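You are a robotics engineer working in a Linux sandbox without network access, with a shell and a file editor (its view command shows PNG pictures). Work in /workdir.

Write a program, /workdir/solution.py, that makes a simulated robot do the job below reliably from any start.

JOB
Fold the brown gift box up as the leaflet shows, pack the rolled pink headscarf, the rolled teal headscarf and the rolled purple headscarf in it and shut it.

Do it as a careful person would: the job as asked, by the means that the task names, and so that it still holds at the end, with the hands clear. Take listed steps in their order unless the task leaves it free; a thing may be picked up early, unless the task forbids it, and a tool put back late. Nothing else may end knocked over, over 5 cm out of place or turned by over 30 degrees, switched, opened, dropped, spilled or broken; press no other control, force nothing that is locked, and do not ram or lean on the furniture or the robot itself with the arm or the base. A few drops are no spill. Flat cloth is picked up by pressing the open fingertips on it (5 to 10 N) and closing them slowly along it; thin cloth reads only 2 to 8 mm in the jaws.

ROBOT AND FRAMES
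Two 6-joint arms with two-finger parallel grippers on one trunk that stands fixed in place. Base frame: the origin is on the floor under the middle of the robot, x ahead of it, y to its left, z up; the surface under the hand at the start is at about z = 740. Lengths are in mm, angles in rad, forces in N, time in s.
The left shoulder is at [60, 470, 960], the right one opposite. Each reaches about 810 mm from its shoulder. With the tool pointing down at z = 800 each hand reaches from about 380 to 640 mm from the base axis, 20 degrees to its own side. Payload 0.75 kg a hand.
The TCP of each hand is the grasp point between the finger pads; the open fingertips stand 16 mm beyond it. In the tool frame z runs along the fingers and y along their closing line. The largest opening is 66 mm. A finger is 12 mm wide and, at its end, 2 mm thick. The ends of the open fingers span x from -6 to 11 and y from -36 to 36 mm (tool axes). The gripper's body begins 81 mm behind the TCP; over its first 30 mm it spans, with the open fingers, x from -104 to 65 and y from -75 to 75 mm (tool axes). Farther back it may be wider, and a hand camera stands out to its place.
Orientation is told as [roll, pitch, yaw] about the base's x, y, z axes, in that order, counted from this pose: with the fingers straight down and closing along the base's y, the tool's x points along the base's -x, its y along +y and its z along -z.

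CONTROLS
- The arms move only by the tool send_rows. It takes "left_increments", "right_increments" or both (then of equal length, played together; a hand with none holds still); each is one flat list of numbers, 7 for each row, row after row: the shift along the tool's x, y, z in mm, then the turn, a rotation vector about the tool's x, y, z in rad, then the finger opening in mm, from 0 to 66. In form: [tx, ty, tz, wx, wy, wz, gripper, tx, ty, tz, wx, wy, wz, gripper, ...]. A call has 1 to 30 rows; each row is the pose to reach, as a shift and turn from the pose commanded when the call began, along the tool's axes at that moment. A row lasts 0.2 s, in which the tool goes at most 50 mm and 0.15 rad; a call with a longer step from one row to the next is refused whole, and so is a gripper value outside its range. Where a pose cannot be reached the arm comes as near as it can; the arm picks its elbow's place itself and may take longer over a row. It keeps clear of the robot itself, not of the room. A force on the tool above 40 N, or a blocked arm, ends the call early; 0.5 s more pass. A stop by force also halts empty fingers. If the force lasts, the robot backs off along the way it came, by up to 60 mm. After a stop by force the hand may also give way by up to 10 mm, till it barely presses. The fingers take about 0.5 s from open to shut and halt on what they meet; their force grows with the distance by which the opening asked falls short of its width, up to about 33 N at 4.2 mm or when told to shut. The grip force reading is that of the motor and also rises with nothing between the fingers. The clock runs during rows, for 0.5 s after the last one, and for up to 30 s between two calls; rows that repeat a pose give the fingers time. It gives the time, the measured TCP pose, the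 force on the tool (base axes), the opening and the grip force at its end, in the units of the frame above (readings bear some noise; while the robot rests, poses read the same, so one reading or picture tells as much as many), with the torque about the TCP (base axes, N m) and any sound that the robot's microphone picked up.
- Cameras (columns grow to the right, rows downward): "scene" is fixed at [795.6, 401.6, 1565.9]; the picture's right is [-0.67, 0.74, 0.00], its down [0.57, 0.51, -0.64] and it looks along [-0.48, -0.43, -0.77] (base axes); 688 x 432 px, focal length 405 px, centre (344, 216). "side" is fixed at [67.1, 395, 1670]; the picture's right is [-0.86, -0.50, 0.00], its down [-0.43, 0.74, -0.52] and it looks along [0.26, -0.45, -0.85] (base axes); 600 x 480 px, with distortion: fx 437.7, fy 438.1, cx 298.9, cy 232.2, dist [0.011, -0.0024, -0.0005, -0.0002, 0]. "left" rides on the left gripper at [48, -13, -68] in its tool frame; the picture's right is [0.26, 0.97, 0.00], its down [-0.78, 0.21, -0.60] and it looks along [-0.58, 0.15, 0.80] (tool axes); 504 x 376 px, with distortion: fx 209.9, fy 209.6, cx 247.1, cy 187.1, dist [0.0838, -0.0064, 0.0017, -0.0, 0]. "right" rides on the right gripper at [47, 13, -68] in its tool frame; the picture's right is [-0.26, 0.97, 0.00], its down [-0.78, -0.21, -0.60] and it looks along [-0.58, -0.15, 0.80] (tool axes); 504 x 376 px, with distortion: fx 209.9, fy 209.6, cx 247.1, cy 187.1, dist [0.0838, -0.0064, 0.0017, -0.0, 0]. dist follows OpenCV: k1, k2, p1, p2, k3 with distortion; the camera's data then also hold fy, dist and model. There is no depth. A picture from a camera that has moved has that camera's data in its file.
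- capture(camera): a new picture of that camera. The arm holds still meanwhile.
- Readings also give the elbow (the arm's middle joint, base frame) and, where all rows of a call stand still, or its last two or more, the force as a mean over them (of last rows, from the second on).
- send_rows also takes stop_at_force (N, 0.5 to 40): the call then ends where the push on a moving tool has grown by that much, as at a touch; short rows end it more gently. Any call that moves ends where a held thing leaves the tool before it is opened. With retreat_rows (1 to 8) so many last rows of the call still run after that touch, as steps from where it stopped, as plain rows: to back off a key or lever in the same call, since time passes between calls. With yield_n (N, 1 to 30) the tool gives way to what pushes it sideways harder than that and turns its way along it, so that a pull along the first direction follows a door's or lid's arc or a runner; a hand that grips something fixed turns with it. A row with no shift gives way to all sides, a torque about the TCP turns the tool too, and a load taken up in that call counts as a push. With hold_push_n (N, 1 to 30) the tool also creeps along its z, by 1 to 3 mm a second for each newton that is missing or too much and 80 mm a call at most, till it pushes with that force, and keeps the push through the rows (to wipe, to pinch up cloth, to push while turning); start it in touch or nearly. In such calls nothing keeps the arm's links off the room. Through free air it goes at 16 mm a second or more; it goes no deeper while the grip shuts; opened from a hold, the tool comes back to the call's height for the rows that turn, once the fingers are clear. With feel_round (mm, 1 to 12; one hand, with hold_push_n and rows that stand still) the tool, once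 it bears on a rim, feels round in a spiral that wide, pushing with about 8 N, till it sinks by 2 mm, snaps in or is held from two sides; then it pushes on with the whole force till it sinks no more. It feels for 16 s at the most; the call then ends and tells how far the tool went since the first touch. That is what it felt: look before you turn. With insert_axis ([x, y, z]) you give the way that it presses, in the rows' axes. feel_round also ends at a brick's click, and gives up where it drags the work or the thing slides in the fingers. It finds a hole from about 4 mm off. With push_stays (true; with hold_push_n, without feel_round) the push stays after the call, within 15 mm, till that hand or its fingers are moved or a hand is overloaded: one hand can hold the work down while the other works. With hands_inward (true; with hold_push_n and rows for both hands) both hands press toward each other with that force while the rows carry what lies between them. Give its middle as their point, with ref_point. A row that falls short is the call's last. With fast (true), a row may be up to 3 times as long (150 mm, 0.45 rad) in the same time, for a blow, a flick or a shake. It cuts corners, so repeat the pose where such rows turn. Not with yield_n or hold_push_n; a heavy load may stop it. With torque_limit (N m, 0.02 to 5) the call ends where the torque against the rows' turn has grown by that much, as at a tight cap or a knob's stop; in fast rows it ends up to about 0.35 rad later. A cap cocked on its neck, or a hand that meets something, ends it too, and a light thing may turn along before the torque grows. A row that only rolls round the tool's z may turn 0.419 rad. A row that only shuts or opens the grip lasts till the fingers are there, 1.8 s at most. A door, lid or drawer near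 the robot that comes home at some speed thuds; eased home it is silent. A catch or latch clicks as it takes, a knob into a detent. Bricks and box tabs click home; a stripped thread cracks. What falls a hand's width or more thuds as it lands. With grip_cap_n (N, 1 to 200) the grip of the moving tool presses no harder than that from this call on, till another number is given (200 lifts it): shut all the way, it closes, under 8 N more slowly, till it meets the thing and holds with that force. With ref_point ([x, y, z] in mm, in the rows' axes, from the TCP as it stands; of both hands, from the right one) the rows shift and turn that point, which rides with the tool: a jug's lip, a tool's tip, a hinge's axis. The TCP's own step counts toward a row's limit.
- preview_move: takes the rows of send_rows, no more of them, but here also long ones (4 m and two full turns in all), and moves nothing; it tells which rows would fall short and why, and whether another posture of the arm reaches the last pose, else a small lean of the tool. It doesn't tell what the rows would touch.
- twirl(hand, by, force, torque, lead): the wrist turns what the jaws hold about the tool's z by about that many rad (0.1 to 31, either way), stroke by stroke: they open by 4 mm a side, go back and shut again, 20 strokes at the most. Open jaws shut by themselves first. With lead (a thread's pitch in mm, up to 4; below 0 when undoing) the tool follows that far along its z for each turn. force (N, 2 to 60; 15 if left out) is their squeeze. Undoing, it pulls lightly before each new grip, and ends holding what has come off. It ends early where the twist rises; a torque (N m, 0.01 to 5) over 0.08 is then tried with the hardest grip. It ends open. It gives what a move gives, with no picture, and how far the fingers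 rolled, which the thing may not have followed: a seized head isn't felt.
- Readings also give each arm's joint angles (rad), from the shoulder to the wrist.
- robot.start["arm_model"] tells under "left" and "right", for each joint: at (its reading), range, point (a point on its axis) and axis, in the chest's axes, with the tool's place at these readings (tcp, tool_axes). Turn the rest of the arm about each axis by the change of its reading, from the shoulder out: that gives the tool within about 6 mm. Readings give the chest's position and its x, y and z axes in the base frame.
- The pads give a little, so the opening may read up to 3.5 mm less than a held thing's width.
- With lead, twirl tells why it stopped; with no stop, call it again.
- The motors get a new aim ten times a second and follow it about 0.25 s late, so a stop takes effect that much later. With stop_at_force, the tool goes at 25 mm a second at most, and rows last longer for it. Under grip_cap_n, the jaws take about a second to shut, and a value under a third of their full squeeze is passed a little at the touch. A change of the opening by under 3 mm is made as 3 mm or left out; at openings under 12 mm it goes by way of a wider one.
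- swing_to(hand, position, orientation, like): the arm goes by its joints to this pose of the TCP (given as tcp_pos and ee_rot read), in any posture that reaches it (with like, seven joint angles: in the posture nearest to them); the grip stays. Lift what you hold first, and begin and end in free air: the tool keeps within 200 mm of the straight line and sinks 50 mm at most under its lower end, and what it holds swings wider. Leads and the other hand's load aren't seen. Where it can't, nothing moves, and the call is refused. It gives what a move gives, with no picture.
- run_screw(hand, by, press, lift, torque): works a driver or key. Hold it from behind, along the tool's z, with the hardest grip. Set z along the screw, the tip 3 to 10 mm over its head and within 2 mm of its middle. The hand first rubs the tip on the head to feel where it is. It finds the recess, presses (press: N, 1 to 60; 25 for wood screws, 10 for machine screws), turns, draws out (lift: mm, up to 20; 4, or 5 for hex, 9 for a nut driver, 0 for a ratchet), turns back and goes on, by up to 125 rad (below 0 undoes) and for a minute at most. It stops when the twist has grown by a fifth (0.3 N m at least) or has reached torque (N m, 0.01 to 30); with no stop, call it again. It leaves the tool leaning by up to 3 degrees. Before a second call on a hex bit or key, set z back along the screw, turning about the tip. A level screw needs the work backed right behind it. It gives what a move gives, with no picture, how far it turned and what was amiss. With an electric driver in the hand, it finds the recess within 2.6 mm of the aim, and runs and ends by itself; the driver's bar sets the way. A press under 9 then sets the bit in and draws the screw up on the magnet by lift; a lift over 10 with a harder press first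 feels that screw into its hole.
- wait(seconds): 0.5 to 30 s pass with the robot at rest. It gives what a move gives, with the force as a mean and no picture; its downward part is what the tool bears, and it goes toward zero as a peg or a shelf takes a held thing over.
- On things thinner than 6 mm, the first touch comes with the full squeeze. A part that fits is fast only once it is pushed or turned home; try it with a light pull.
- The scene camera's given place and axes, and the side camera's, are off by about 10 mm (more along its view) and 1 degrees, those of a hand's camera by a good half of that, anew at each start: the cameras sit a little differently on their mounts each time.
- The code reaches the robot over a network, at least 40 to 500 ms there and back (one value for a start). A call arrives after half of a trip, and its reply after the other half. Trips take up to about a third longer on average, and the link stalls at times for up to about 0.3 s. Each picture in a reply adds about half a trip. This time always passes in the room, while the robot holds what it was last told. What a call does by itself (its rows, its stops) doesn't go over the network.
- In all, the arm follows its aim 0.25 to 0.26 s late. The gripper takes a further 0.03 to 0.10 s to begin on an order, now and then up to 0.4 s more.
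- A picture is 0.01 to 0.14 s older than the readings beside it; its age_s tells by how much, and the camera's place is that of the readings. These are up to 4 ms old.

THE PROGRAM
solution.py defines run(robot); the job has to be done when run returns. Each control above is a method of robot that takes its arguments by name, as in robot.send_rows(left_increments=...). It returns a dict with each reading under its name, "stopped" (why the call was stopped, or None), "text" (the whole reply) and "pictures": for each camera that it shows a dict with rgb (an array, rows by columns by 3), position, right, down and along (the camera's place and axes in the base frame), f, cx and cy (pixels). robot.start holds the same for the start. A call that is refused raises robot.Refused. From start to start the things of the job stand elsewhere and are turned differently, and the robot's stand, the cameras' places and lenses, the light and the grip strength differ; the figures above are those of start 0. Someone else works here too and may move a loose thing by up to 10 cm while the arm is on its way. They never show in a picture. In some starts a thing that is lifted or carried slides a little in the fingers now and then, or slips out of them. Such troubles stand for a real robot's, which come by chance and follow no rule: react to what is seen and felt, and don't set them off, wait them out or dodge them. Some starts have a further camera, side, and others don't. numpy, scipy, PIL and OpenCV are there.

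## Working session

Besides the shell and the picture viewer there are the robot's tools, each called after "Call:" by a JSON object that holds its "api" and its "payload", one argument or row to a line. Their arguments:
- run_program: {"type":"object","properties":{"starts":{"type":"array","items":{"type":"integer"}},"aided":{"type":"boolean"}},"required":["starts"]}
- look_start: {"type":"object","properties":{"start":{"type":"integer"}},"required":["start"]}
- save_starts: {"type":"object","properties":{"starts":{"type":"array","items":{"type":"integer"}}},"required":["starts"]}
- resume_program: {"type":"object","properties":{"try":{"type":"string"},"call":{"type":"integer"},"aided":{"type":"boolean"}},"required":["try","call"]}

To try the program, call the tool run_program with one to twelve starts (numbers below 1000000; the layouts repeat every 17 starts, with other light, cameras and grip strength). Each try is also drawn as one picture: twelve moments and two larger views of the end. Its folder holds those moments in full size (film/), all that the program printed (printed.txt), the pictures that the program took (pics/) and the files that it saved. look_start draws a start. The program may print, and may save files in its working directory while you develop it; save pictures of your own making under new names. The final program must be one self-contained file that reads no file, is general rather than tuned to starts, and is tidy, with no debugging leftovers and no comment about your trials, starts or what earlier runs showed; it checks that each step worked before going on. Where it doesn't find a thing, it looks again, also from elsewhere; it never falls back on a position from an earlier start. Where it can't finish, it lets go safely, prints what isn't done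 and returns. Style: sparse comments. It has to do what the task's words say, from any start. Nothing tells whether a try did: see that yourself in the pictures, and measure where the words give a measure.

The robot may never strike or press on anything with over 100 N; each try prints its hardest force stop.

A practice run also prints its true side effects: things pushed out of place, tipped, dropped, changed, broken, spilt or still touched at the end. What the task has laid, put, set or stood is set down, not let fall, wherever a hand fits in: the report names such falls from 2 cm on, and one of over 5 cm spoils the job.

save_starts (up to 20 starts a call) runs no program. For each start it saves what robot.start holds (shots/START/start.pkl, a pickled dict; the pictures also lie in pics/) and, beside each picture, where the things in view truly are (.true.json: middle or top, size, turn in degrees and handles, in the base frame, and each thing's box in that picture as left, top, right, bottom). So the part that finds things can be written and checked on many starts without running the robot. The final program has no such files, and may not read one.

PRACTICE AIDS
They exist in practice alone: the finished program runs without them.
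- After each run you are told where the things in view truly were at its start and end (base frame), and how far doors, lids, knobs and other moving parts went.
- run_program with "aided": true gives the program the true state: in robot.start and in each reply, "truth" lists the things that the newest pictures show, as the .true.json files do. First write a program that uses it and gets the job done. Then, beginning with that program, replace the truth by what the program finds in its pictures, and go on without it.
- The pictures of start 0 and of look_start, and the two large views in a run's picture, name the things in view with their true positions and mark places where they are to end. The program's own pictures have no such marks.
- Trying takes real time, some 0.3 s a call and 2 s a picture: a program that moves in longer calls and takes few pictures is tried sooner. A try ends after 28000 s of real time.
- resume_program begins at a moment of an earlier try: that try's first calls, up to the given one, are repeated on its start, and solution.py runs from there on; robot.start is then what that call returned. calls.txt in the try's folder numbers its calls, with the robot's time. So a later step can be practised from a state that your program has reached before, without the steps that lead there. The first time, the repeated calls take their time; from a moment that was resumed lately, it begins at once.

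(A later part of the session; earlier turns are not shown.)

```bash
cd /workdir; for r in runs/060_* runs/055_* runs/062_start65 runs/064_start65; do echo == $r; grep -E "rolled|squeezed|down [0-9]|jam" $r/dbg.txt | cut -c1-200 | head -16; done
```

```text
== runs/060_start44
  567 rolled tips [-28.7  23.8   0.6  27.8] w29.1/28 g2 F[-0.6  3.6  5.5] d[-0.9  0.9] H[ 2.2 -3.8 23.4] [396.0, -23.0] 1.0  {'top': 98.5, 'inner': 46.8, 'front': 90.5, 'front ear-': 90.0, 'front ear+
  575 squeezed tips [-10.    7.1   4.2  10.9] w14.3/0 g31 F[-7.7 -9.5  4. ] d[-0.8  1.3] H[-1.1  4.1 27. ] [397.0, -23.0] 2.0  {'inner': 110.5, 'top': 69.5, 'side+': 89.5}
  577 down 0 0 tips [-10.8   9.1  -1.2  10.4] w9.3/0 g33 F[-0.5 -0.8  2.3] d[0.2 1.7] H[-0.3  1.9 26.9] [398.0, -22.0] 2.0  {'side-': 89.3}
  579 down 12 0 tips [-9.9  8.4 -0.3  9.8] w9.3/0 g33 F[-1.1 -2.8 21.7] d[0.2 1.7] H[ 1.9  0.1 24.7] [398.0, -22.0] 2.0  {}
  581 down 18 2 tips [-10.9   6.4   3.1   9.9] w14.0/0 g33 F[-6.8 -9.3 26.1] d[0.6 1.8] H[ 0.5  1.2 26. ] [398.0, -22.0] 2.0  {'inner': 99.8, 'top': 80.7}
== runs/060_start47
  677 rolled tips [-25.5  25.4   3.5  29.3] w28.8/28 g2 F[-1.9  2.2  2.5] d[ 0.5 -0.4] H[ 0.7 -5.9 15.7] [400.0, -23.0] 0.0  {'top': 98.2, 'inner': 44.5, 'front': 90.5, 'front ear+': 90.3, 'front ear-
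  693 squeezed tips [-18.2  14.7   2.1  19.6] w20.4/0 g18 F[-2.  -1.7  1.4] d[1.1 0.8] H[-0.1  2.  17.9] [403.0, -21.0] 1.0 1 {'inner': 108.0, 'top': 68.5, 'front ear-': 91.0}
  695 down 0 0 tips [-10.9  15.1  -1.3  16.3] w9.3/0 g21 F[ 1.9  2.1 -1.3] d[2.2 1.9] H[ 0.8  0.5 16.2] [403.0, -20.0] 1.0  {'inner': 109.7, 'top': 70.4, 'front ear-': 90.0}
  697 down 12 0 tips [-10.8  14.7  -0.8  15.9] w9.6/0 g20 F[-0.8 -0.4 17.5] d[2.2 1.9] H[ 2.1 -0.4 14.5] [403.0, -20.0] 1.0  {'inner': 107.8, 'top': 72.4}
  699 down 18 2 tips [-11.   12.2   2.3  15.4] w13.2/0 g21 F[-1.1 -3.7 22.5] d[2.2 1.9] H[ 1.9 -0.1 16.1] [403.0, -20.0] 1.0  {'inner': 100.6, 'top': 79.8}
== runs/060_start49
  624 rolled tips [-26.   26.9   1.7  30.7] w27.5/28 g4 F[-7.5 -5.5  4.5] d[2.5 0.9] H[ 3.8 -0.4 14.9] [397.0, -31.0] -1.0  {'top': 96.8, 'inner': 47.9, 'front': 88.5, 'front ear+': 89.5, 'front ear-'
  636 squeezed tips [-11.8  18.4  -0.2  21.2] w11.5/0 g31 F[-1.3 -4.9  2.2] d[5.  2.4] H[-1.4  2.5 18.5] [399.0, -29.0] 0.0 2 {'inner': 111.2, 'front': 90.5, 'top': 68.7, 'back': 2.2}
  638 down 0 0 tips [-12.   14.1  -2.4  15.3] w9.2/0 g24 F[ 3.5  3.3 -1.9] d[4.  2.7] H[ 1.4 -1.2 15.4] [399.0, -29.0] 0.0  {'back': 0.0}
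  640 down 12 0 tips [-11.6  14.   -1.7  15.3] w9.5/0 g24 F[ 0.2 -3.4 18.5] d[4.2 2.7] H[ 0.8 -2.1 15.7] [399.0, -29.0] 0.0  {}
  642 down 18 2 tips [-11.8  11.4   1.3  14.6] w13.0/0 g31 F[-4.  -9.  23.5] d[4.2 2.7] H[ 0.9 -1.6 15.3] [399.0, -29.0] 0.0  {'inner': 100.2, 'top': 80.2}
== runs/060_start50
  734 rolled tips [-26.2  23.4   2.   27.1] w28.0/28 g3 F[2.1 3.  1.8] d[-0.6  0.8] H[ 1.7 -4.8 13.7] [394.0, -18.0] 2.0  {'top': 97.8, 'inner': 48.3, 'front': 90.5, 'front ear+': 90.0, 'front ear-': 
  746 squeezed tips [-13.1  20.1  -2.5  22.6] w10.4/0 g29 F[-0.9 -1.9  2.5] d[1.  3.8] H[ 0.4  3.1 18.8] [396.0, -15.0] 3.0 4 {'inner': 110.6, 'top': 69.4, 'back': 4.0}
  748 down 0 0 tips [-11.7  12.6  -2.3  13.8] w9.0/0 g25 F[ 3.2  4.7 -3.4] d[0.2 3.6] H[ 1.7 -0.6 15.5] [396.0, -14.0] 3.0 1 {'back': 0.9}
  750 down 12 0 tips [-11.2  10.5  -1.6  11.7] w9.2/0 g26 F[ 0.8 -0.4  9.6] d[-0.2  3.9] H[ 3.8 -3.6 14.8] [395.0, -14.0] 3.0  {'inner': 109.4, 'top': 70.8}
  752 down 18 2 tips [-11.9   9.4   1.4  12.5] w13.2/0 g31 F[-3.2 -5.2 18.4] d[-0.2  3.9] H[ 3.7 -2.7 14.8] [395.0, -14.0] 3.0  {'inner': 101.0, 'top': 79.5}
== runs/060_start51
  675 rolled tips [-24.1  25.3   5.2  29.5] w29.1/28 g1 F[-0.7  2.5  0.6] d[-0.7 -0.3] H[ 2.2 -4.1  9.4] [389.0, -29.0] -3.0  {'top': 97.2, 'inner': 48.7, 'front': 88.4, 'front ear+': 89.6, 'front ear
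  686 squeezed tips [-11.3  20.6  -0.4  23.2] w10.8/0 g22 F[-1.3 -3.7  3.4] d[1.4 1.4] H[ 0.4  3.2 10. ] [392.0, -26.0] -1.0 4 {'inner': 109.8, 'front': 90.5, 'top': 70.3, 'back': 4.0}
  688 down 0 0 tips [-11.   15.   -1.3  16.2] w9.3/0 g23 F[ 3.1  3.7 -1.4] d[1.  1.8] H[ 1.3 -0.4  8.2] [392.0, -26.0] -1.0 1 {'back': 1.3}
  690 down 12 0 tips [-10.2  12.3  -0.6  13.5] w9.3/0 g24 F[ 2.7  0.9 13.9] d[-0.2  1.4] H[ 1.6 -1.2  7.9] [392.0, -26.0] -2.0  {'inner': 108.2, 'top': 72.0, 'back': 0.0}
  692 down 18 2 tips [-10.7  10.8   2.6  13.8] w13.2/0 g29 F[ 0.3 -4.1 18.8] d[0.  1.5] H[1.5 0.8 9.5] [392.0, -26.0] -2.0  {'inner': 100.6, 'top': 79.8}
== runs/060_start52
  544 rolled tips [-27.7  24.8   0.4  28.4] w27.9/28 g4 F[4.9 4.  2.2] d[0.2 2.1] H[-2.5  0.  21.9] [398.0, -20.0] 1.0  {'top': 98.5, 'inner': 46.0, 'front': 90.5, 'front ear+': 90.5, 'front ear-': 90
  554 squeezed tips [-10.7  11.4   3.1  15. ] w13.9/0 g33 F[-4.5 -6.4  9.2] d[1.  2.3] H[-0.7  0.3 22.9] [399.0, -19.0] 1.0  {'inner': 110.1, 'top': 70.0, 'side+': 89.2, 'side-': 89.3}
  556 down 0 0 tips [-10.4  13.   -0.9  14.2] w9.2/0 g33 F[ 0.7 -0.6  6.3] d[1.  2.1] H[ 0.4 -1.  22.7] [399.0, -19.0] 1.0  {}
  558 down 12 0 tips [-11.1  12.3  -1.3  13.6] w9.5/0 g33 F[-7.  -8.9 25.3] d[1.  2.1] H[ 0.5 -3.  20.7] [399.0, -19.0] 1.0  {'inner': 109.1, 'top': 71.0}
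  560 down 18 2 tips [-10.8  10.1   2.6  13.4] w13.4/0 g33 F[-3.3 -7.1 30.8] d[1.9 2.8] H[ 0.4 -2.1 21.5] [399.0, -19.0] 1.0  {'inner': 100.5, 'top': 80.0}
== runs/055_start19
  592 rolled tips [-26.2  26.4   2.1  30.4] w28.1/28 g2 F[-0.5 -0.8  4.9] d[0.5 0.7] H[ 1.9 -0.9 17.4] [396.0, -21.0] 1.0  {'top': 97.0, 'inner': 45.9, 'front': 90.2, 'front ear+': 89.8, 'front ear-':
  604 squeezed tips [-9.6 13.8  3.4 17.2] w13.0/0 g25 F[-2.4 -5.1  2. ] d[1.7 1.3] H[-2.3  5.2 22.7] [399.0, -20.0] 2.0 2 {'inner': 110.5, 'top': 69.5, 'back': 2.5}
  606 down 0 0 tips [-9.5 11.4  0.2 12.6] w9.4/0 g25 F[ 1.7  0.8 -2.6] d[2.2 1.3] H[-0.2  2.6 17.7] [399.0, -20.0] 2.0 1 {'back': 0.6}
  608 down 12 0 tips [-9.2  9.5  0.5 10.8] w9.4/0 g24 F[ 2.8 -0.7 16.1] d[1.9 1.6] H[ 0.1  2.1 16.8] [399.0, -20.0] 2.0  {'inner': 109.5, 'top': 70.6}
  610 down 18 2 tips [-9.1  8.   4.9 11.4] w14.0/0 g25 F[-2.8 -8.2 18.4] d[1.9 1.6] H[-1.7  3.3 18.7] [399.0, -20.0] 2.0  {'inner': 100.4, 'top': 80.0}
== runs/055_start22
  679 rolled tips [-21.8  19.8   3.   23.5] w24.6/28 g4 F[0.4 1.9 4.9] d[-1.3  0.1] H[ 0.2 -2.4 26. ] [388.0, -33.0] -2.0  {'inner': 52.2, 'top': 97.0, 'front': 90.3, 'front ear+': 89.8, 'front ear-':
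  687 squeezed tips [-8.2  7.3  6.7 11.4] w15.0/0 g24 F[-1.5 -4.1  1.9] d[-0.3  0.7] H[ 0.6  2.1 24.3] [388.0, -33.0] -2.0  {'inner': 109.9, 'top': 70.1, 'side+': 89.1, 'side-': 89.1}
  689 down 0 0 tips [-7.7  7.8  2.5  9.3] w9.9/0 g25 F[0.2 0.5 1.5] d[-0.9  1.1] H[ 1.7  1.4 25.2] [388.0, -33.0] -1.0  {}
  691 down 12 0 tips [-7.8  8.4  2.5  9.9] w9.9/0 g25 F[-5.8 -6.7 22.5] d[-0.9  1.2] H[ 2.  -1.6 23.3] [388.0, -33.0] -1.0  {'inner': 106.5, 'top': 73.7}
  693 down 18 2 tips [-7.2  5.9  7.7  9.9] w15.0/0 g24 F[-6.2 -9.8 27. ] d[-0.4  0.8] H[ 1.2 -1.3 22.6] [388.0, -32.0] -1.0  {'inner': 100.1, 'top': 80.3}
== runs/055_start26
  778 rolled tips [-26.2  22.4   3.3  26.3] w29.3/28 g3 F[-0.5 -3.   8. ] d[-1.2  0.3] H[ 1.3 -2.6 22.5] [366.0, 26.0] 1.0  {'top': 98.2, 'inner': 46.0, 'front': 90.5, 'front ear+': 90.2, 'front ear-'
  786 squeezed tips [-7.5  8.   6.9 11.9] w14.5/0 g24 F[ -8.9 -13.2   5.6] d[-1.   1.7] H[ 0.2  4.  27.6] [367.0, 27.0] 1.0  {'inner': 109.5, 'top': 70.6}
  788 down 0 0 tips [-7.8  9.4  2.1 10.7] w9.5/0 g24 F[ 0.2 -0.4  4.9] d[-1.1  1.8] H[ 0.9  1.9 22.4] [367.0, 27.0] 1.0  {}
  790 down 12 0 tips [-7.   9.2  2.9 10.5] w9.5/0 g24 F[-0.4 -4.6 21.7] d[-0.6  1.4] H[ 2.4  1.2 22.4] [367.0, 27.0] 1.0  {'inner': 106.8, 'top': 73.4}
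  792 down 18 2 tips [-7.6  7.2  6.7 10.8] w14.3/0 g24 F[ -6.8 -12.9  28.1] d[-0.7  1.5] H[ 0.   2.5 23.5] [367.0, 27.0] 1.0  {'inner': 100.3, 'top': 80.1}
== runs/055_start28
  606 rolled tips [-24.4  23.8   3.6  27.7] w27.8/28 g3 F[-1.8 -0.1  6.5] d[ 0.3 -0.5] H[-3.8  0.6 24.9] [381.0, -31.0] 4.0  {'top': 90.8, 'inner': 56.5, 'front': 90.1, 'front ear+': 92.0, 'back ear+'
  614 squeezed tips [-7.2  8.9  6.6 12.4] w13.9/0 g31 F[-2.7 -4.5  4.6] d[ 0.6 -0.4] H[-2.   2.6 25.5] [382.0, -31.0] 5.0  {'inner': 110.3, 'top': 69.7, 'front ear+': 90.0, 'front ear-': 90.0}
  616 down 0 0 tips [-7.2  9.4  2.4 10.7] w9.3/0 g32 F[-2.3 -0.3  1.9] d[ 0.6 -0.3] H[-2.2  2.7 24.6] [382.0, -31.0] 5.0  {}
  618 down 12 0 tips [-7.6 10.1  2.1 11.4] w9.3/0 g33 F[-3.4 -4.7 22.8] d[ 0.9 -0. ] H[-1.1  1.4 22.3] [382.0, -31.0] 5.0  {}
  620 down 18 0 tips [-7.5  8.2  6.4 11.7] w13.9/0 g33 F[-3.4 -7.1 29.3] d[ 1.3 -0.4] H[-1.   1.7 23.8] [382.0, -31.0] 5.0  {'inner': 102.8, 'top': 77.6}
  622 down 22 0 tips [-7.5  8.2  6.4 11.7] w13.9/0 g33 F[-2.4 -6.4 34.8] d[ 1.3 -0.4] H[-2.3  2.4 23.5] [382.0, -31.0] 5.0  {'top': 78.6}
  624 down 0 0 tips [-7.6  8.1  3.6 10. ] w11.0/0 g26 F[-0.8  0.   2.3] d[ 0.8 -0.4] H[-3.2  3.8 25.2] [383.0, -31.0] 5.0  {}
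  626 down 22 2 tips [-6.8  5.4  9.1 10.3] w16.2/0 g33 F[-2.6 -6.8 31.9] d[ 1.2 -0.3] H[-0.7  1.8 23.1] [383.0, -31.0] 5.0  {'inner': 101.0}
== runs/055_start29
  805 rolled tips [-23.4  19.6   5.1  23.5] w28.3/28 g2 F[2.8 4.8 4.1] d[ 1.3 -0.3] H[-3.2 -5.9 24.5] [367.0, 42.0] -1.0  {'inner': 55.2, 'top': 98.3, 'front': 90.2, 'front ear+': 89.8, 'front ear-': 
  813 squeezed tips [-8.5 12.2  4.6 15.5] w13.1/0 g33 F[-4.  -6.5  2.8] d[2.  0.4] H[-0.7  1.4 26. ] [367.0, 42.0] 0.0  {'inner': 109.7, 'top': 70.4}
  815 down 0 0 tips [-8.8 13.5  0.8 14.6] w9.2/0 g33 F[-0.1  0.7  3.3] d[2.3 0.1] H[-0.7 -0.8 25.8] [368.0, 43.0] 0.0  {}
  817 down 12 0 tips [-8.6 12.4  0.9 13.7] w9.2/0 g33 F[-3.7 -7.2 23.9] d[2.3 0.1] H[ 1.4 -1.5 22.8] [368.0, 43.0] 0.0  {'inner': 108.8, 'top': 71.4}
  819 down 18 2 tips [-8.7 10.5  4.3 13.6] w12.9/0 g33 F[-3.5 -8.8 28.4] d[2.3 0.1] H[ 0.8 -0.6 24.2] [368.0, 43.0] 0.0  {'inner': 100.7, 'top': 79.8}
== runs/055_start31
  836 rolled tips [-24.4  22.3   2.4  25.8] w26.6/28 g2 F[1.6 4.1 4.4] d[ 0.2 -1.4] H[ 1.2 -4.1 16.2] [362.0, 31.0] -1.0  {'top': 98.0, 'inner': 51.8, 'front': 90.3, 'front ear+': 89.8, 'front ear-': 
  848 squeezed tips [-9.5 18.5  2.  21.2] w11.4/0 g30 F[-1.5 -3.2  2.8] d[0.9 0. ] H[-2.5  5.  22.3] [362.0, 32.0] 0.0 2 {'inner': 110.6, 'top': 69.4, 'back': 2.2}
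  850 down 0 0 tips [-9.1 14.   0.4 15.2] w9.2/0 g23 F[ 1.8  2.5 -1. ] d[ 1.1 -0.3] H[-0.8  4.2 18.2] [363.0, 32.0] 0.0  {'back': 0.0}
  852 down 12 0 tips [-9.5 15.1  0.  16.3] w9.2/0 g23 F[-1.9 -3.8 16.5] d[ 0.9 -0.1] H[ 1.2  1.4 17.9] [363.0, 32.0] 0.0  {}
  854 down 18 2 tips [-9.5 13.   3.5 16.1] w13.0/0 g32 F[-1.6 -4.6 24.8] d[1.3 0. ] H[-0.4  2.3 18.5] [363.0, 32.0] 0.0  {'inner': 100.7, 'top': 79.8}
== runs/062_start65
  774 rolled tips [-23.2  25.2   4.4  29.1] w27.4/28 g2 F[-0.7  1.3  3.3] d[-0.7 -2.9] H[ 1.1 -3.3 14.9] [379.0, -49.0] 4.0  {'top': 73.4, 'inner': 76.6, 'front': 88.3, 'front ear+': 89.9, 'back ear+'
  783 squeezed tips [-7.3 13.8  4.8 16.7] w12.0/0 g23 F[-0.7 -2.   0.8] d[-0.1 -2.1] H[-2.   6.5 21.8] [379.0, -49.0] 4.0 2 {'inner': 110.5, 'front': 90.5, 'top': 69.5, 'back': 2.4, 'back ear+': 83.8}
  785 down 0 0 tips [-7.  11.6  2.4 12.7] w9.0/0 g28 F[ 1.8  2.9 -4.2] d[ 0.3 -2.3] H[ 0.3  2.6 18.7] [379.0, -49.0] 4.0 1 {'back': 0.9, 'back ear+': 82.7}
  787 down 12 0 tips [-6.7  9.7  2.9 10.9] w9.2/0 g28 F[ 0.7  2.1 12.6] d[ 0.2 -2.9] H[ 1.7  0.7 17.1] [379.0, -49.0] 4.0  {'inner': 109.3, 'top': 70.8}
  789 down 18 0 tips [-6.7  7.5  6.7 10.7] w13.3/0 g26 F[-2.7 -3.3 16.6] d[ 0.2 -2.9] H[ 2.   1.1 16.8] [379.0, -49.0] 4.0  {'inner': 106.5, 'top': 73.7, 'side+': 88.5, 'side-': 88.7}
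  791 down 19 0 tips [-7.   7.5  8.2 11.9] w15.4/0 g28 F[-2.1 -2.6 18.9] d[-0.3 -2.3] H[ 0.3  1.3 18.5] [379.0, -49.0] 4.0  {'inner': 105.5, 'top': 74.8}
  793 down 0 0 tips [-7.5 13.   2.1 14.4] w9.2/0 g28 F[ 1.1  3.2 -2.8] d[-0.5 -2.7] H[-1.2  4.8 19.9] [379.0, -49.0] 4.0 2 {'inner': 106.4}
  795 down 21 0 tips [-6.3  4.9 10.7 10.7] w17.5/0 g28 F[-3.8 -6.8 23.4] d[ 0.2 -2.9] H[ 1.8  0.  15.3] [380.0, -49.0] 4.0  {'back ear+': 81.7}
  865 rolled tips [-25.5  21.1   3.   24.9] w28.3/28 g1 F[0.2 1.7 2.9] d[-0.9 -0.7] H[-1.1 -1.4 18.3] [381.0, -50.0] 3.0  {'inner': 94.7, 'top': 58.7, 'front': 88.3, 'front ear+': 89.4, 'front ear-': 
  876 squeezed tips [-9.2  6.7  4.8 10.2] w14.0/0 g28 F[-0.8 -3.7  3.3] d[ 0.1 -0.1] H[-1.1 -0.2 22. ] [382.0, -50.0] 4.0  {'front': 90.5, 'inner': 110.5, 'top': 69.5, 'back ear+': 81.3, 'side+': 88.2
  878 down 0 0 tips [-9.2  6.9  0.6  8.2] w9.4/0 g28 F[0.4 2.  2.7] d[ 0.1 -0.1] H[-0.3 -0.3 21.9] [383.0, -50.0] 4.0  {}
  880 down 12 0 tips [-9.1  7.6  0.4  8.8] w9.2/0 g28 F[ 2.1  2.6 16.1] d[ 0.1 -0.3] H[ 1.3 -1.4 20.1] [383.0, -50.0] 4.0  {}
  882 down 18 0 tips [-9.5  5.7  4.3  9.1] w13.8/0 g28 F[-3.8 -4.3 25.2] d[-0.2  0. ] H[ 0.2 -1.3 20.1] [383.0, -50.0] 4.0  {'inner': 108.7, 'top': 71.5}
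  884 down 19 0 tips [-9.3  4.3  6.5  9.1] w16.1/0 g29 F[-2.6 -6.1 26.1] d[-0.2  0. ] H[ 0.4 -0.1 21.2] [383.0, -49.0] 4.0  {}
  886 down 0 0 tips [-8.9  4.7  1.3  6.3] w9.9/0 g28 F[0.6 2.6 0. ] d[ 0.1 -0.3] H[-1.4  1.5 24. ] [383.0, -50.0] 4.0  {}
  888 down 21 0 tips [-8.9  3.   7.8  8.7] w17.2/0 g28 F[-3.  -8.1 29.1] d[-0.1 -0.1] H[ 0.9 -1.3 19.9] [383.0, -50.0] 4.0  {}
== runs/064_start65
  763 rolled tips [-24.1  22.    4.2  26. ] w28.1/28 g4 F[ 1.8  3.8 -0.4] d[-0.  -1.8] H[-0.2 -2.6 21.8] [378.0, -48.0] 4.0  {'inner': 76.6, 'top': 75.5, 'front': 88.0, 'front ear+': 89.4, 'front ear-
  775 squeezed tips [-7.3 15.   4.3 17.7] w11.5/0 g28 F[-2.5 -4.1  1.1] d[-0.4 -1.7] H[-1.2  4.2 19.5] [378.0, -48.0] 4.0 3 {'inner': 111.0, 'front': 90.5, 'top': 69.0, 'back': 2.7, 'back ear+': 82.2}
  778 down 0 0 tips [-7.1 11.4  2.5 12.5] w9.2/0 g21 F[ 3.2  2.9 -3.6] d[-0.1 -1.5] H[ 0.7 -1.1 15. ] [378.0, -48.0] 4.0 1 {'back': 0.6, 'back ear+': 80.6}
  780 down 12 0 tips [-6.9  9.2  2.7 10.4] w9.2/0 g21 F[-0.5 -2.4 13.8] d[-0.1 -1.5] H[ 0.9 -0.6 14.7] [378.0, -48.0] 4.0  {}
  782 down 18 0 tips [-6.9  7.7  6.4 10.9] w13.3/0 g28 F[-1.3 -4.3 20. ] d[-0.4 -1.1] H[ 1.2 -0.1 16.1] [378.0, -48.0] 4.0  {'inner': 107.3, 'top': 72.9}
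  784 down 19 0 tips [-6.8  6.2  8.5 10.7] w15.6/0 g28 F[-1.3 -5.1 21.9] d[-0.4 -1.1] H[ 0.8  0.1 16. ] [378.0, -48.0] 4.0  {'inner': 106.3, 'top': 74.0}
  786 down 0 0 tips [-7.1 10.9  2.6 12.4] w9.4/0 g28 F[ 0.6  1.  -1.8] d[-1.1 -1. ] H[-1.1  2.5 19.5] [378.0, -48.0] 3.0 1 {}
  788 down 21 0 tips [-7.   4.1  9.7  9.7] w17.2/0 g28 F[-1.5 -6.4 24. ] d[-0.1 -1.6] H[ 0.8 -0.8 15.1] [378.0, -48.0] 4.0  {}
  853 rolled tips [-26.   22.9   2.7  26.8] w28.5/28 g0 F[-0.1  2.  -0.2] d[0.1 0.2] H[-0.9 -2.  22.8] [379.0, -48.0] 3.0  {'top': 75.8, 'inner': 103.1}
  861 squeezed tips [-9.   8.1  5.2 11.8] w14.3/0 g28 F[ 0.5 -3.5  2.4] d[1.3 1. ] H[-0.2  2.6 24.3] [380.0, -47.0] 3.0  {'inner': 104.2}
```

```bash
cd /workdir; cat src/10_kin.py src/45_room.py
```

```text
"""Folds a mailer box from its flat blank, packs three rolled scarves in it and shuts it."""
import re
from dataclasses import dataclass
from functools import partial
from itertools import product
from typing import Callable

import cv2
import numpy as np
from scipy.ndimage import binary_closing, map_coordinates
from scipy.optimize import least_squares
from scipy.spatial import cKDTree
from scipy.spatial.transform import Rotation

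TABLE = 740.0
UP = np.array([0.0, 0.0, 1.0])
rad = np.radians


class Failed(Exception):
    pass


# ---------------------------------------------------------------- geometry

def vec(*v):
    return np.array(v, float)


def unit(v):
    return v / (np.sqrt((v * v).sum(-1, keepdims=True)) + 1e-12)


def cross(a, b):
    return vec(a[1] * b[2] - a[2] * b[1], a[2] * b[0] - a[0] * b[2], a[0] * b[1] - a[1] * b[0])


def turn(v):
    return cv2.Rodrigues(np.asarray(v, float))[0]


def turn_of(R):
    return Rotation.from_matrix(R).as_rotvec()


def rot_y(a):
    c, s = np.cos(a), np.sin(a)
    return np.array([[c, 0, s], [0, 1, 0], [-s, 0, c]])


def rot_z(a):
    c, s = np.cos(a), np.sin(a)
    return np.array([[c, -s, 0], [s, c, 0], [0, 0, 1]])


def aim(z, x):
    """Tool axes with the fingers along z and the camera side towards x."""
    z = unit(vec(*z))
    x = unit(vec(*x) - z * np.dot(x, z))
    return np.array([x, cross(z, x), z]).T


def wrap(a, period=2 * np.pi):
    return (a + period / 2) % period - period / 2


# ---------------------------------------------------------------- arms

UPPER, FORE, REACH, TOOL, CRANK = 305.94, 300.0, 604.3, 199.7, 0.1974
Q_LOW = vec(-2.9, -1.7, 0.33, -2.9, 0.25, -2.95)
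Q_HIGH = vec(2.9, 1.17, 3.0, 2.9, 2.12, 2.95)
STIFF = vec(70, 190, 190, 60, 110, 20)
BAND = vec(7, 12, 7, 4, 4, 7) / 1000
SAG = vec(0, 10, 3, 0, 4, 0) / 1000
MOST_GIVE = 64.0
TIP_X, TIP_Z = 2.6, 16.0


class Hand:
    """One arm. Its joints read off by `offset`, and trail their aim by `sag` and friction."""

    def __init__(self, name, reading):
        self.name = name
        self.side = 1 if name == "left" else -1
        self.shoulder = vec(60, 470 * self.side, 960)
        self.offset, self.shift, self.lean = np.zeros(6), np.zeros(3), np.eye(3)
        self.eye = vec(47.65, -12.75 * self.side, -68.4)
        self.eye_axes = np.array([[0.2558 * self.side, 0.9667, 0], [-0.7757, 0.2053 * self.side, -0.5967],
                                  [-0.5769, 0.1526 * self.side, 0.8024]]).T
        self.mount = None
        self.sag, self.way, self.load = SAG.copy(), np.zeros(6), np.zeros(6)
        self.read(reading)
        self.aimed = self.q.copy()
        self.goal = self.q.copy()
        self.grip, self.holding, self.laden = float(np.clip(self.width, 0, 66)), None, False

    def read(self, r):
        mirror = vec(-1, 1, 1, -1, 1, -1) if self.side > 0 else 1
        self.q = np.array(r[self.name + "_joint angles"])[[0, 1, 3, 4, 5, 6]] * mirror
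        self.width = r[self.name + "_width"]
        self.squeeze = r[self.name + "_grip_force"]
        self.force = np.array(r[self.name + "_force"], float)

    def chain(self, q):
        base = rot_z(q[0])
        fore = base @ rot_y(q[1] + q[2])
        R = fore @ rot_z(q[3]) @ rot_y(q[4]) @ rot_z(q[5])
        elbow = UPPER * (base @ rot_y(q[1] + CRANK))[:, 2]
        return elbow, elbow + FORE * fore[:, 2], R

    def nominal(self, q):
        _, wrist, R = self.chain(q)
        return self.shoulder + wrist + TOOL * R[:, 2], R

    def pose(self, q=None):
        _, wrist, R = self.chain((self.q if q is None else q) + self.offset)
        return self.shoulder + self.shift + self.lean @ (wrist + TOOL * R[:, 2]), self.lean @ R

    def solve(self, p, R, slack=0.0):
        """The joint readings for a true pose, or None if it is out of reach by more than slack."""
        w = self.lean.T @ (p - TOOL * R[:, 2] - self.shoulder - self.shift)
        if not 100 < np.linalg.norm(w) < REACH + slack:
            return None
        d = min(np.linalg.norm(w), REACH)
        swing, dip = np.arctan2(w[1], w[0]), np.arctan2(np.hypot(w[0], w[1]), w[2])
        upper = dip - np.arccos((UPPER ** 2 + d * d - FORE ** 2) / (2 * UPPER * d))
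        fore = dip + np.arccos((FORE ** 2 + d * d - UPPER ** 2) / (2 * FORE * d))
        M = (self.lean @ rot_z(swing) @ rot_y(fore)).T @ R
        q = vec(swing, upper - CRANK, fore - upper + CRANK, np.arctan2(M[1, 2], M[0, 2]),
                np.arccos(np.clip(M[2, 2], -1, 1)), np.arctan2(M[2, 1], -M[2, 0])) - self.offset
        legal = np.clip(q, Q_LOW, Q_HIGH)
        return legal if np.abs(legal - q).max() <= slack / 250 else None

    def jacobian(self, q, point=(TIP_X, 0, TIP_Z)):
        at = lambda p, R: p + R @ point
        here = at(*self.nominal(q))
        return np.stack([(at(*self.nominal(q + e)) - here) * 1e4 for e in np.eye(6) * 1e-4], 1)

    def give(self, q, force):
        """How far beyond a posture the joints have to be aimed for the tips to push with a force."""
        J = self.jacobian(q)
        give = J.T @ force / 1000 / STIFF
        return give * MOST_GIVE / max(np.linalg.norm(J @ give), MOST_GIVE)

    def stride(self, path, length):
        """The longest step on a joint path, as a share of what a row may go."""
        poses = [self.nominal(q) for q in path]
        return max(max(np.linalg.norm(b - a) / length, np.linalg.norm(turn_of(A.T @ B)) / 0.135)
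                   for (a, A), (b, B) in zip(poses, poses[1:]))

    def learn(self, change):
        self.sag = np.clip(self.sag + change, SAG - 0.02, SAG + 0.02)

    def tip(self):
        p, R = self.pose()
        return p + R @ (TIP_X, 0, TIP_Z)

    def drift(self):
        """How far the box has dragged a hand that holds it down."""
        return np.zeros(3) if self.holding is None else (self.tip() - self.anchor) * (1, 1, 0)

    def eye_pose(self, q=None):
        p, R = self.pose(q)
        return p + R @ self.eye, R @ self.eye_axes


# ---------------------------------------------------------------- clearance

def outside(d):
    """Signed distance from a block, given how far a point is beyond its three pairs of faces."""
    return np.sqrt((np.maximum(d, 0) ** 2).sum(0)) + np.minimum(d.max(0), 0)


def solid_gap(points, low, high):
    """Signed distance from each point to the nearest of some upright blocks."""
    points = points.T[:, None]
    return outside(np.maximum(low.T[..., None] - points, points - high.T[..., None])).min(0)


def skin(low, high, step=22):
    """Points on a block's edges."""
    axes = [np.linspace(a, b, int((b - a) / step) + 2) for a, b in zip(low, high)]
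    grid = np.stack(np.meshgrid(*axes), -1).reshape(-1, 3)
    return grid[((grid == low) | (grid == high)).sum(1) >= 2]


BODY = np.array([[(-26, -77, -104), (26, 77, -79)], [(-106, -33, -137), (30, 33, -81)],
                 [(25, -28, -100), (66, 28, -58)], [(-42, -42, -240), (42, 42, -135)]], float)
CARGO = np.array([[(-52, -22, -20), (57, 22, 22)]], float)
BODY_SKIN = np.vstack([skin(*block) for block in BODY])
PLATE = np.array([[(-300, -600, 780), (170, 600, 840)], [(-20, 390, 840), (140, 550, 1000)],
                  [(-20, -550, 840), (140, -390, 1000)]], float)


FINGER_EDGES = np.vstack([finger_corners(0, s, d)[4:] for s in (-1, 1) for d in range(0, 70, 2)])
FINGER_SKIN = np.vstack([finger_corners(0, s, d)[4:] for s in (-1, 1) for d in (0, 15, 30, 48, 65)])


def opened(points, width):
    return points + np.sign(points) * (0, width / 2, 0)


def finger_gap(points, width):
    """Signed distance from points in the tool frame to the tapering fingers."""
    x, y, d = points[:, 0], np.abs(points[:, 1]) - width / 2, TIP_Z - points[:, 2]
    along = np.clip(d, 0, 97)
    wide = np.minimum(along, 70)
    return outside(np.array([0.95 * np.maximum(-2.3 - 0.32 * wide - x, x - 7.6 - 0.237 * wide), np.maximum(-d, d - 97),
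                             np.maximum(0.22 + 0.082 * along - y, 0.95 * (y - np.minimum(2.3 + 0.348 * along, 75 - width / 2)))]))


class Shape:
    """One arm in one posture."""

    def __init__(self, hand, q, width):
        self.p, self.R = hand.pose(q)
        self.width, self.blocks = width, np.vstack([BODY, CARGO]) if hand.laden else BODY
        elbow, wrist, _ = hand.chain(q)
        self.forearm = hand.shoulder + wrist + np.arange(7)[:, None] / 6 * (elbow - wrist)
        self.body = self.p + BODY_SKIN @ self.R.T
        self.fingers = self.p + opened(FINGER_SKIN, width) @ self.R.T

    def gap(self, points):
        points = (points - self.p) @ self.R
        points = points[(np.abs(points - (-20, 0, -110)) < (135, 125, 175)).all(1)]
        if not len(points):
            return 48.0
        return min(solid_gap(points, self.blocks[:, 0], self.blocks[:, 1]).min(), finger_gap(points, self.width).min())

    def gap_to_arm(self, other):
        between = np.linalg.norm(self.forearm[:, None] - other.forearm, axis=2).min() - 90
        for a, b in ((self, other), (other, self)):
            arm = solid_gap((b.forearm - a.p) @ a.R, BODY[:, 0], BODY[:, 1]).min() - 45
            between = min(between, arm, a.gap(np.vstack([b.body, b.fingers])))
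        return between


class Leaflet:
    """The leaning card on its stand: the middle of its foot, and the way it leans back."""
    WIDTH, DEPTH, HEIGHT, LEAN = 420.0, 193.0, 265.0, rad(35)

    def __init__(self, x, y, yaw):
        self.foot, self.R = vec(x, y, TABLE), rot_z(yaw)

    def gap(self, points):
        x, y, z = ((points - self.foot) @ self.R).T
        return outside(np.array([np.maximum(z * np.sin(self.LEAN) - x * np.cos(self.LEAN), x - self.DEPTH - 20),
                                 np.abs(y) - self.WIDTH / 2, z - self.HEIGHT]))


def room_gap(shape, leaflet, shy=0):
    """How far an arm is from the table, the robot's own stand and the leaflet."""
    points = np.vstack([shape.body, shape.fingers])
    gaps = [shape.body[:, 2].min() - TABLE - 10, solid_gap(shape.forearm[:4], PLATE[:, 0], PLATE[:, 1]).min() - 40]
    if points[:, 0].min() < 230:
        gaps.append(solid_gap(points, PLATE[:, 0], PLATE[:, 1]).min() - shy)
    if leaflet:
        gaps += [leaflet.gap(points).min(), leaflet.gap(shape.forearm).min() - 45]
    return min(gaps)


def ease(q):
    """How far a posture is from the ends of the arm's range, about in millimetres."""
    return min(100 * (q - Q_LOW).min(), 100 * (Q_HIGH - q).min())


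def touch_pose(point, R, finger=0, width=0.0):
    """The tool pose that puts a fingertip's lowest corner (finger 0: the point between both) on a point."""
    x = TIP_X - 4.95 * np.clip(R[2, 0] * 10, -1, 1)
    return point - R @ vec(x, finger * (width / 2 + 0.22), TIP_Z), R


def between(a, b, step):
    """Poses from a to b on the straight line, without a."""
    (p0, R0), (p1, R1) = a, b
    r = turn_of(R0.T @ R1)
    n = int(np.ceil(max(np.linalg.norm(p1 - p0) / step, np.linalg.norm(r) * 300 / step, 1)))
    return [(p0 + (p1 - p0) * t, R0 @ turn(r * t)) for t in np.arange(1, n + 1) / n]


def joint_line(a, b, step=0.09):
    n = int(np.ceil(max(np.abs((b - a) * (1.3, 1.3, 1.3, 0.8, 0.8, 0.7)).max() / step, 1)))
    return [a + (b - a) * t for t in np.arange(1, n + 1) / n]


def raised(pose, by):
    return pose[0] + by * UP, pose[1]


def backed(pose, box, name, width=0.0):
    """Backs the fingers off a panel's outer face until they just touch it; also tells how far."""
    (p, R), (F, t) = pose, box.frames()[name]
    points = (p + opened(FINGER_EDGES, width) @ R.T - t) @ F
    corners = np.array(PANELS[name][3])
    over = np.all((points[:, :2] > corners.min(0)) & (points[:, :2] < corners.max(0)), axis=1)
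    depth = points[over, 2].max(initial=0)
    return (p - depth * F[:, 2], R), depth
```

```bash
cd /workdir; for r in runs/062_start65 runs/064_start65; do echo == $r; grep -nE "^ L|roll |pried|rolling" $r/dbg.txt | tail -14 | cut -c1-260; done; sed -n 1,60p dev/sub.py; cat build.sh go.sh dev/exp.py
```

```text
== runs/062_start65
91:  947 roll [-20   0  -1] -2 w66.0/66 g0 F[-1.9 -1.   1.7] d[ 0.1 -0.1] H[-2.9  3.5 26.9] [374.0, -47.0] 2.0  {}
101: L1022 front 3v 0.62 [0.6 0.1 0.8] {'front': 53, 'inner': 52}  err [ 1.2 -0.6  0.6] {'top': (58, 48), 'inner': (52, 63), 'front ear+': (53, 84), 'front ear-': (98, 83)}
102:  1034 roll [ 0  0 -1] 1 w66.0/66 g0 F[-2.  -1.7  1. ] d[ 0.2 -0.4] H[ 1.3  0.5 26.4] [376.0, -46.0] 2.0  {}
111: L1109 front 3v 0.57 [0.4 0.7 0.1] {'front': 52, 'top': 69, 'inner': 42}  err [ 0.9 -0.5  0.6] {'top': (69, 48), 'inner': (42, 64), 'front ear+': (51, 84), 'front ear-': (95, 83)}
112:  1120 roll [ 0  0 -1] -1 w66.0/66 g0 F[-2.2 -1.5  0.6] d[ 0.8 -0.4] H[-0.4  3.  26.1] [377.0, -47.0] 2.0  {}
122: L1197 front 3v 0.61 [ 0.8  0.2 -0. ] {'front': 52, 'front ear-': 99}  err [ 1.2 -0.5  0.5] {'top': (69, 48), 'inner': (44, 64), 'front ear+': (52, 84), 'front ear-': (99, 83)}
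124: L1229 base 3v 0.60 [ 9.9 -0.8  1.5] {'top': 59, 'inner': 50}  err [0.2 0.3 0.1] {'top': (59, 48), 'inner': (50, 64), 'front ear+': (53, 83), 'front ear-': (98, 83)}
125:  1243 roll [-20   0  -1] -3 w66.0/66 g0 F[-2.9 -1.7  0.8] d[0.8 0.4] H[-0.1 -2.3 21.8] [374.0, -46.0] 1.0  {}
134: L1319 front 3v 0.63 [-0.2 -0.   0.4] {'front': 54, 'top': 55, 'inner': 55}  err [0.  0.  0.4] {'top': (55, 48), 'inner': (55, 64), 'front ear+': (53, 84), 'front ear-': (97, 83)}
135:  1331 roll [ 0  0 -1] -1 w66.0/66 g0 F[-1.6 -1.5  1.3] d[ 0.8 -0.4] H[ 1.   0.  23.2] [374.0, -45.0] 2.0  {}
144: L1406 front 3v 0.62 [ 0.  -0.2  0.2] {'front': 53}  err [0.9 0.2 0.4] {'top': (55, 48), 'inner': (56, 64), 'front ear+': (51, 84), 'front ear-': (97, 83)}
145:  1416 roll [ 0  0 -1] -2 w66.0/66 g0 F[-2.3 -2.   0.7] d[0.4 0. ] H[-1.1  1.2 27.5] [376.0, -45.0] 2.0  {}
154: L1492 front 3v 0.65 [ 0.2 -0.6 -0.1] {'front': 53}  err [0.5 0.5 0.5] {'top': (55, 48), 'inner': (56, 64), 'front ear+': (51, 84), 'front ear-': (96, 83)}
155:GIVE UP rolling the front wall in rolling the front wall in failed
== runs/064_start65
1:  712 pried tips [-25.4  82.1  21.4  35. ] w66.0/66 g0 F[ 2.5 -3.1 -4.5] d[ 0.2 -1.6] H[-0.1  8.8 23.9] [378.0, -47.0] 4.0  {'front': 59.8, 'front ear-': 81.6}
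2: L719 front 2v 0.54 [-1.5  0.9 -0.4] {'front': 27}  err [0.4 0.3 0.3] 
3:  724 roll [ 0  0 -1] -1 w66.0/66 g0 F[-1.9 -1.3  1.3] d[ 0.  -0.1] H[ 0.   2.6 24.3] [378.0, -47.0] 4.0  {}
14: L806 front 3v 0.63 [ 0.8 -0.4 -0.4] {'front': 90, 'inner': 23, 'side+': 89, 'side-': 89, 'back ear-': 85}  err [0.1 0.4 0.1] {'top': (53, 72), 'inner': (23, 106), 'front ear+': (83, 90), 'front ear-': (83, 90)}
15:  819 roll [ 0  0 -1] -1 w65.8/66 g0 F[-1.7 -1.5  1.7] d[0.5 0.5] H[-0.4 -0.5 23.8] [379.0, -48.0] 3.0  {}
def sub(f,a,b,n=1):
    f='/workdir/'+f; s=open(f).read(); assert s.count(a)>=1,(f,a); open(f,'w').write(s.replace(a,b) if n==0 else s.replace(a,b,n))
def cut(f,a,b,new):
    f='/workdir/'+f; s=open(f).read(); i=s.index(a); j=s.index(b,i) if b else len(s); open(f,'w').write(s[:i]+new+s[j:])
#!/bin/bash
cd /workdir; cat src/*.py "$@" > solution.py; python3 -m py_compile solution.py
#!/bin/bash
# go.sh [RESUME|None] [STOP]
cd /workdir; r=None; [ "$1" != None ] && r="'$1'"
sed -i "1s|.*|RESUME, STOP = $r, ${2:-99}|" dev/exp.py; ./build.sh dev/dbg.py dev/exp.py
RESUME, STOP = None, 8
import builtins
def print(*a, **k):
    with open('dbg.txt', 'a') as f: builtins.print(*a, **k, file=f)
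def run(robot):
    job = begin(robot, RESUME, Job)
    if not RESUME: dev_survey(job); job.next = 0; mark(job, 's0')
    for i, step in enumerate(job.steps()):
        if job.next <= i < STOP:
            try: job.work(step)
            except Failed as e: print('GIVE UP', step.title, e); builtins.print('GIVE UP', step.title, e); return
            job.next = i + 1; mark(job, f's{i + 1}')
    job.park(*job.hands)
```

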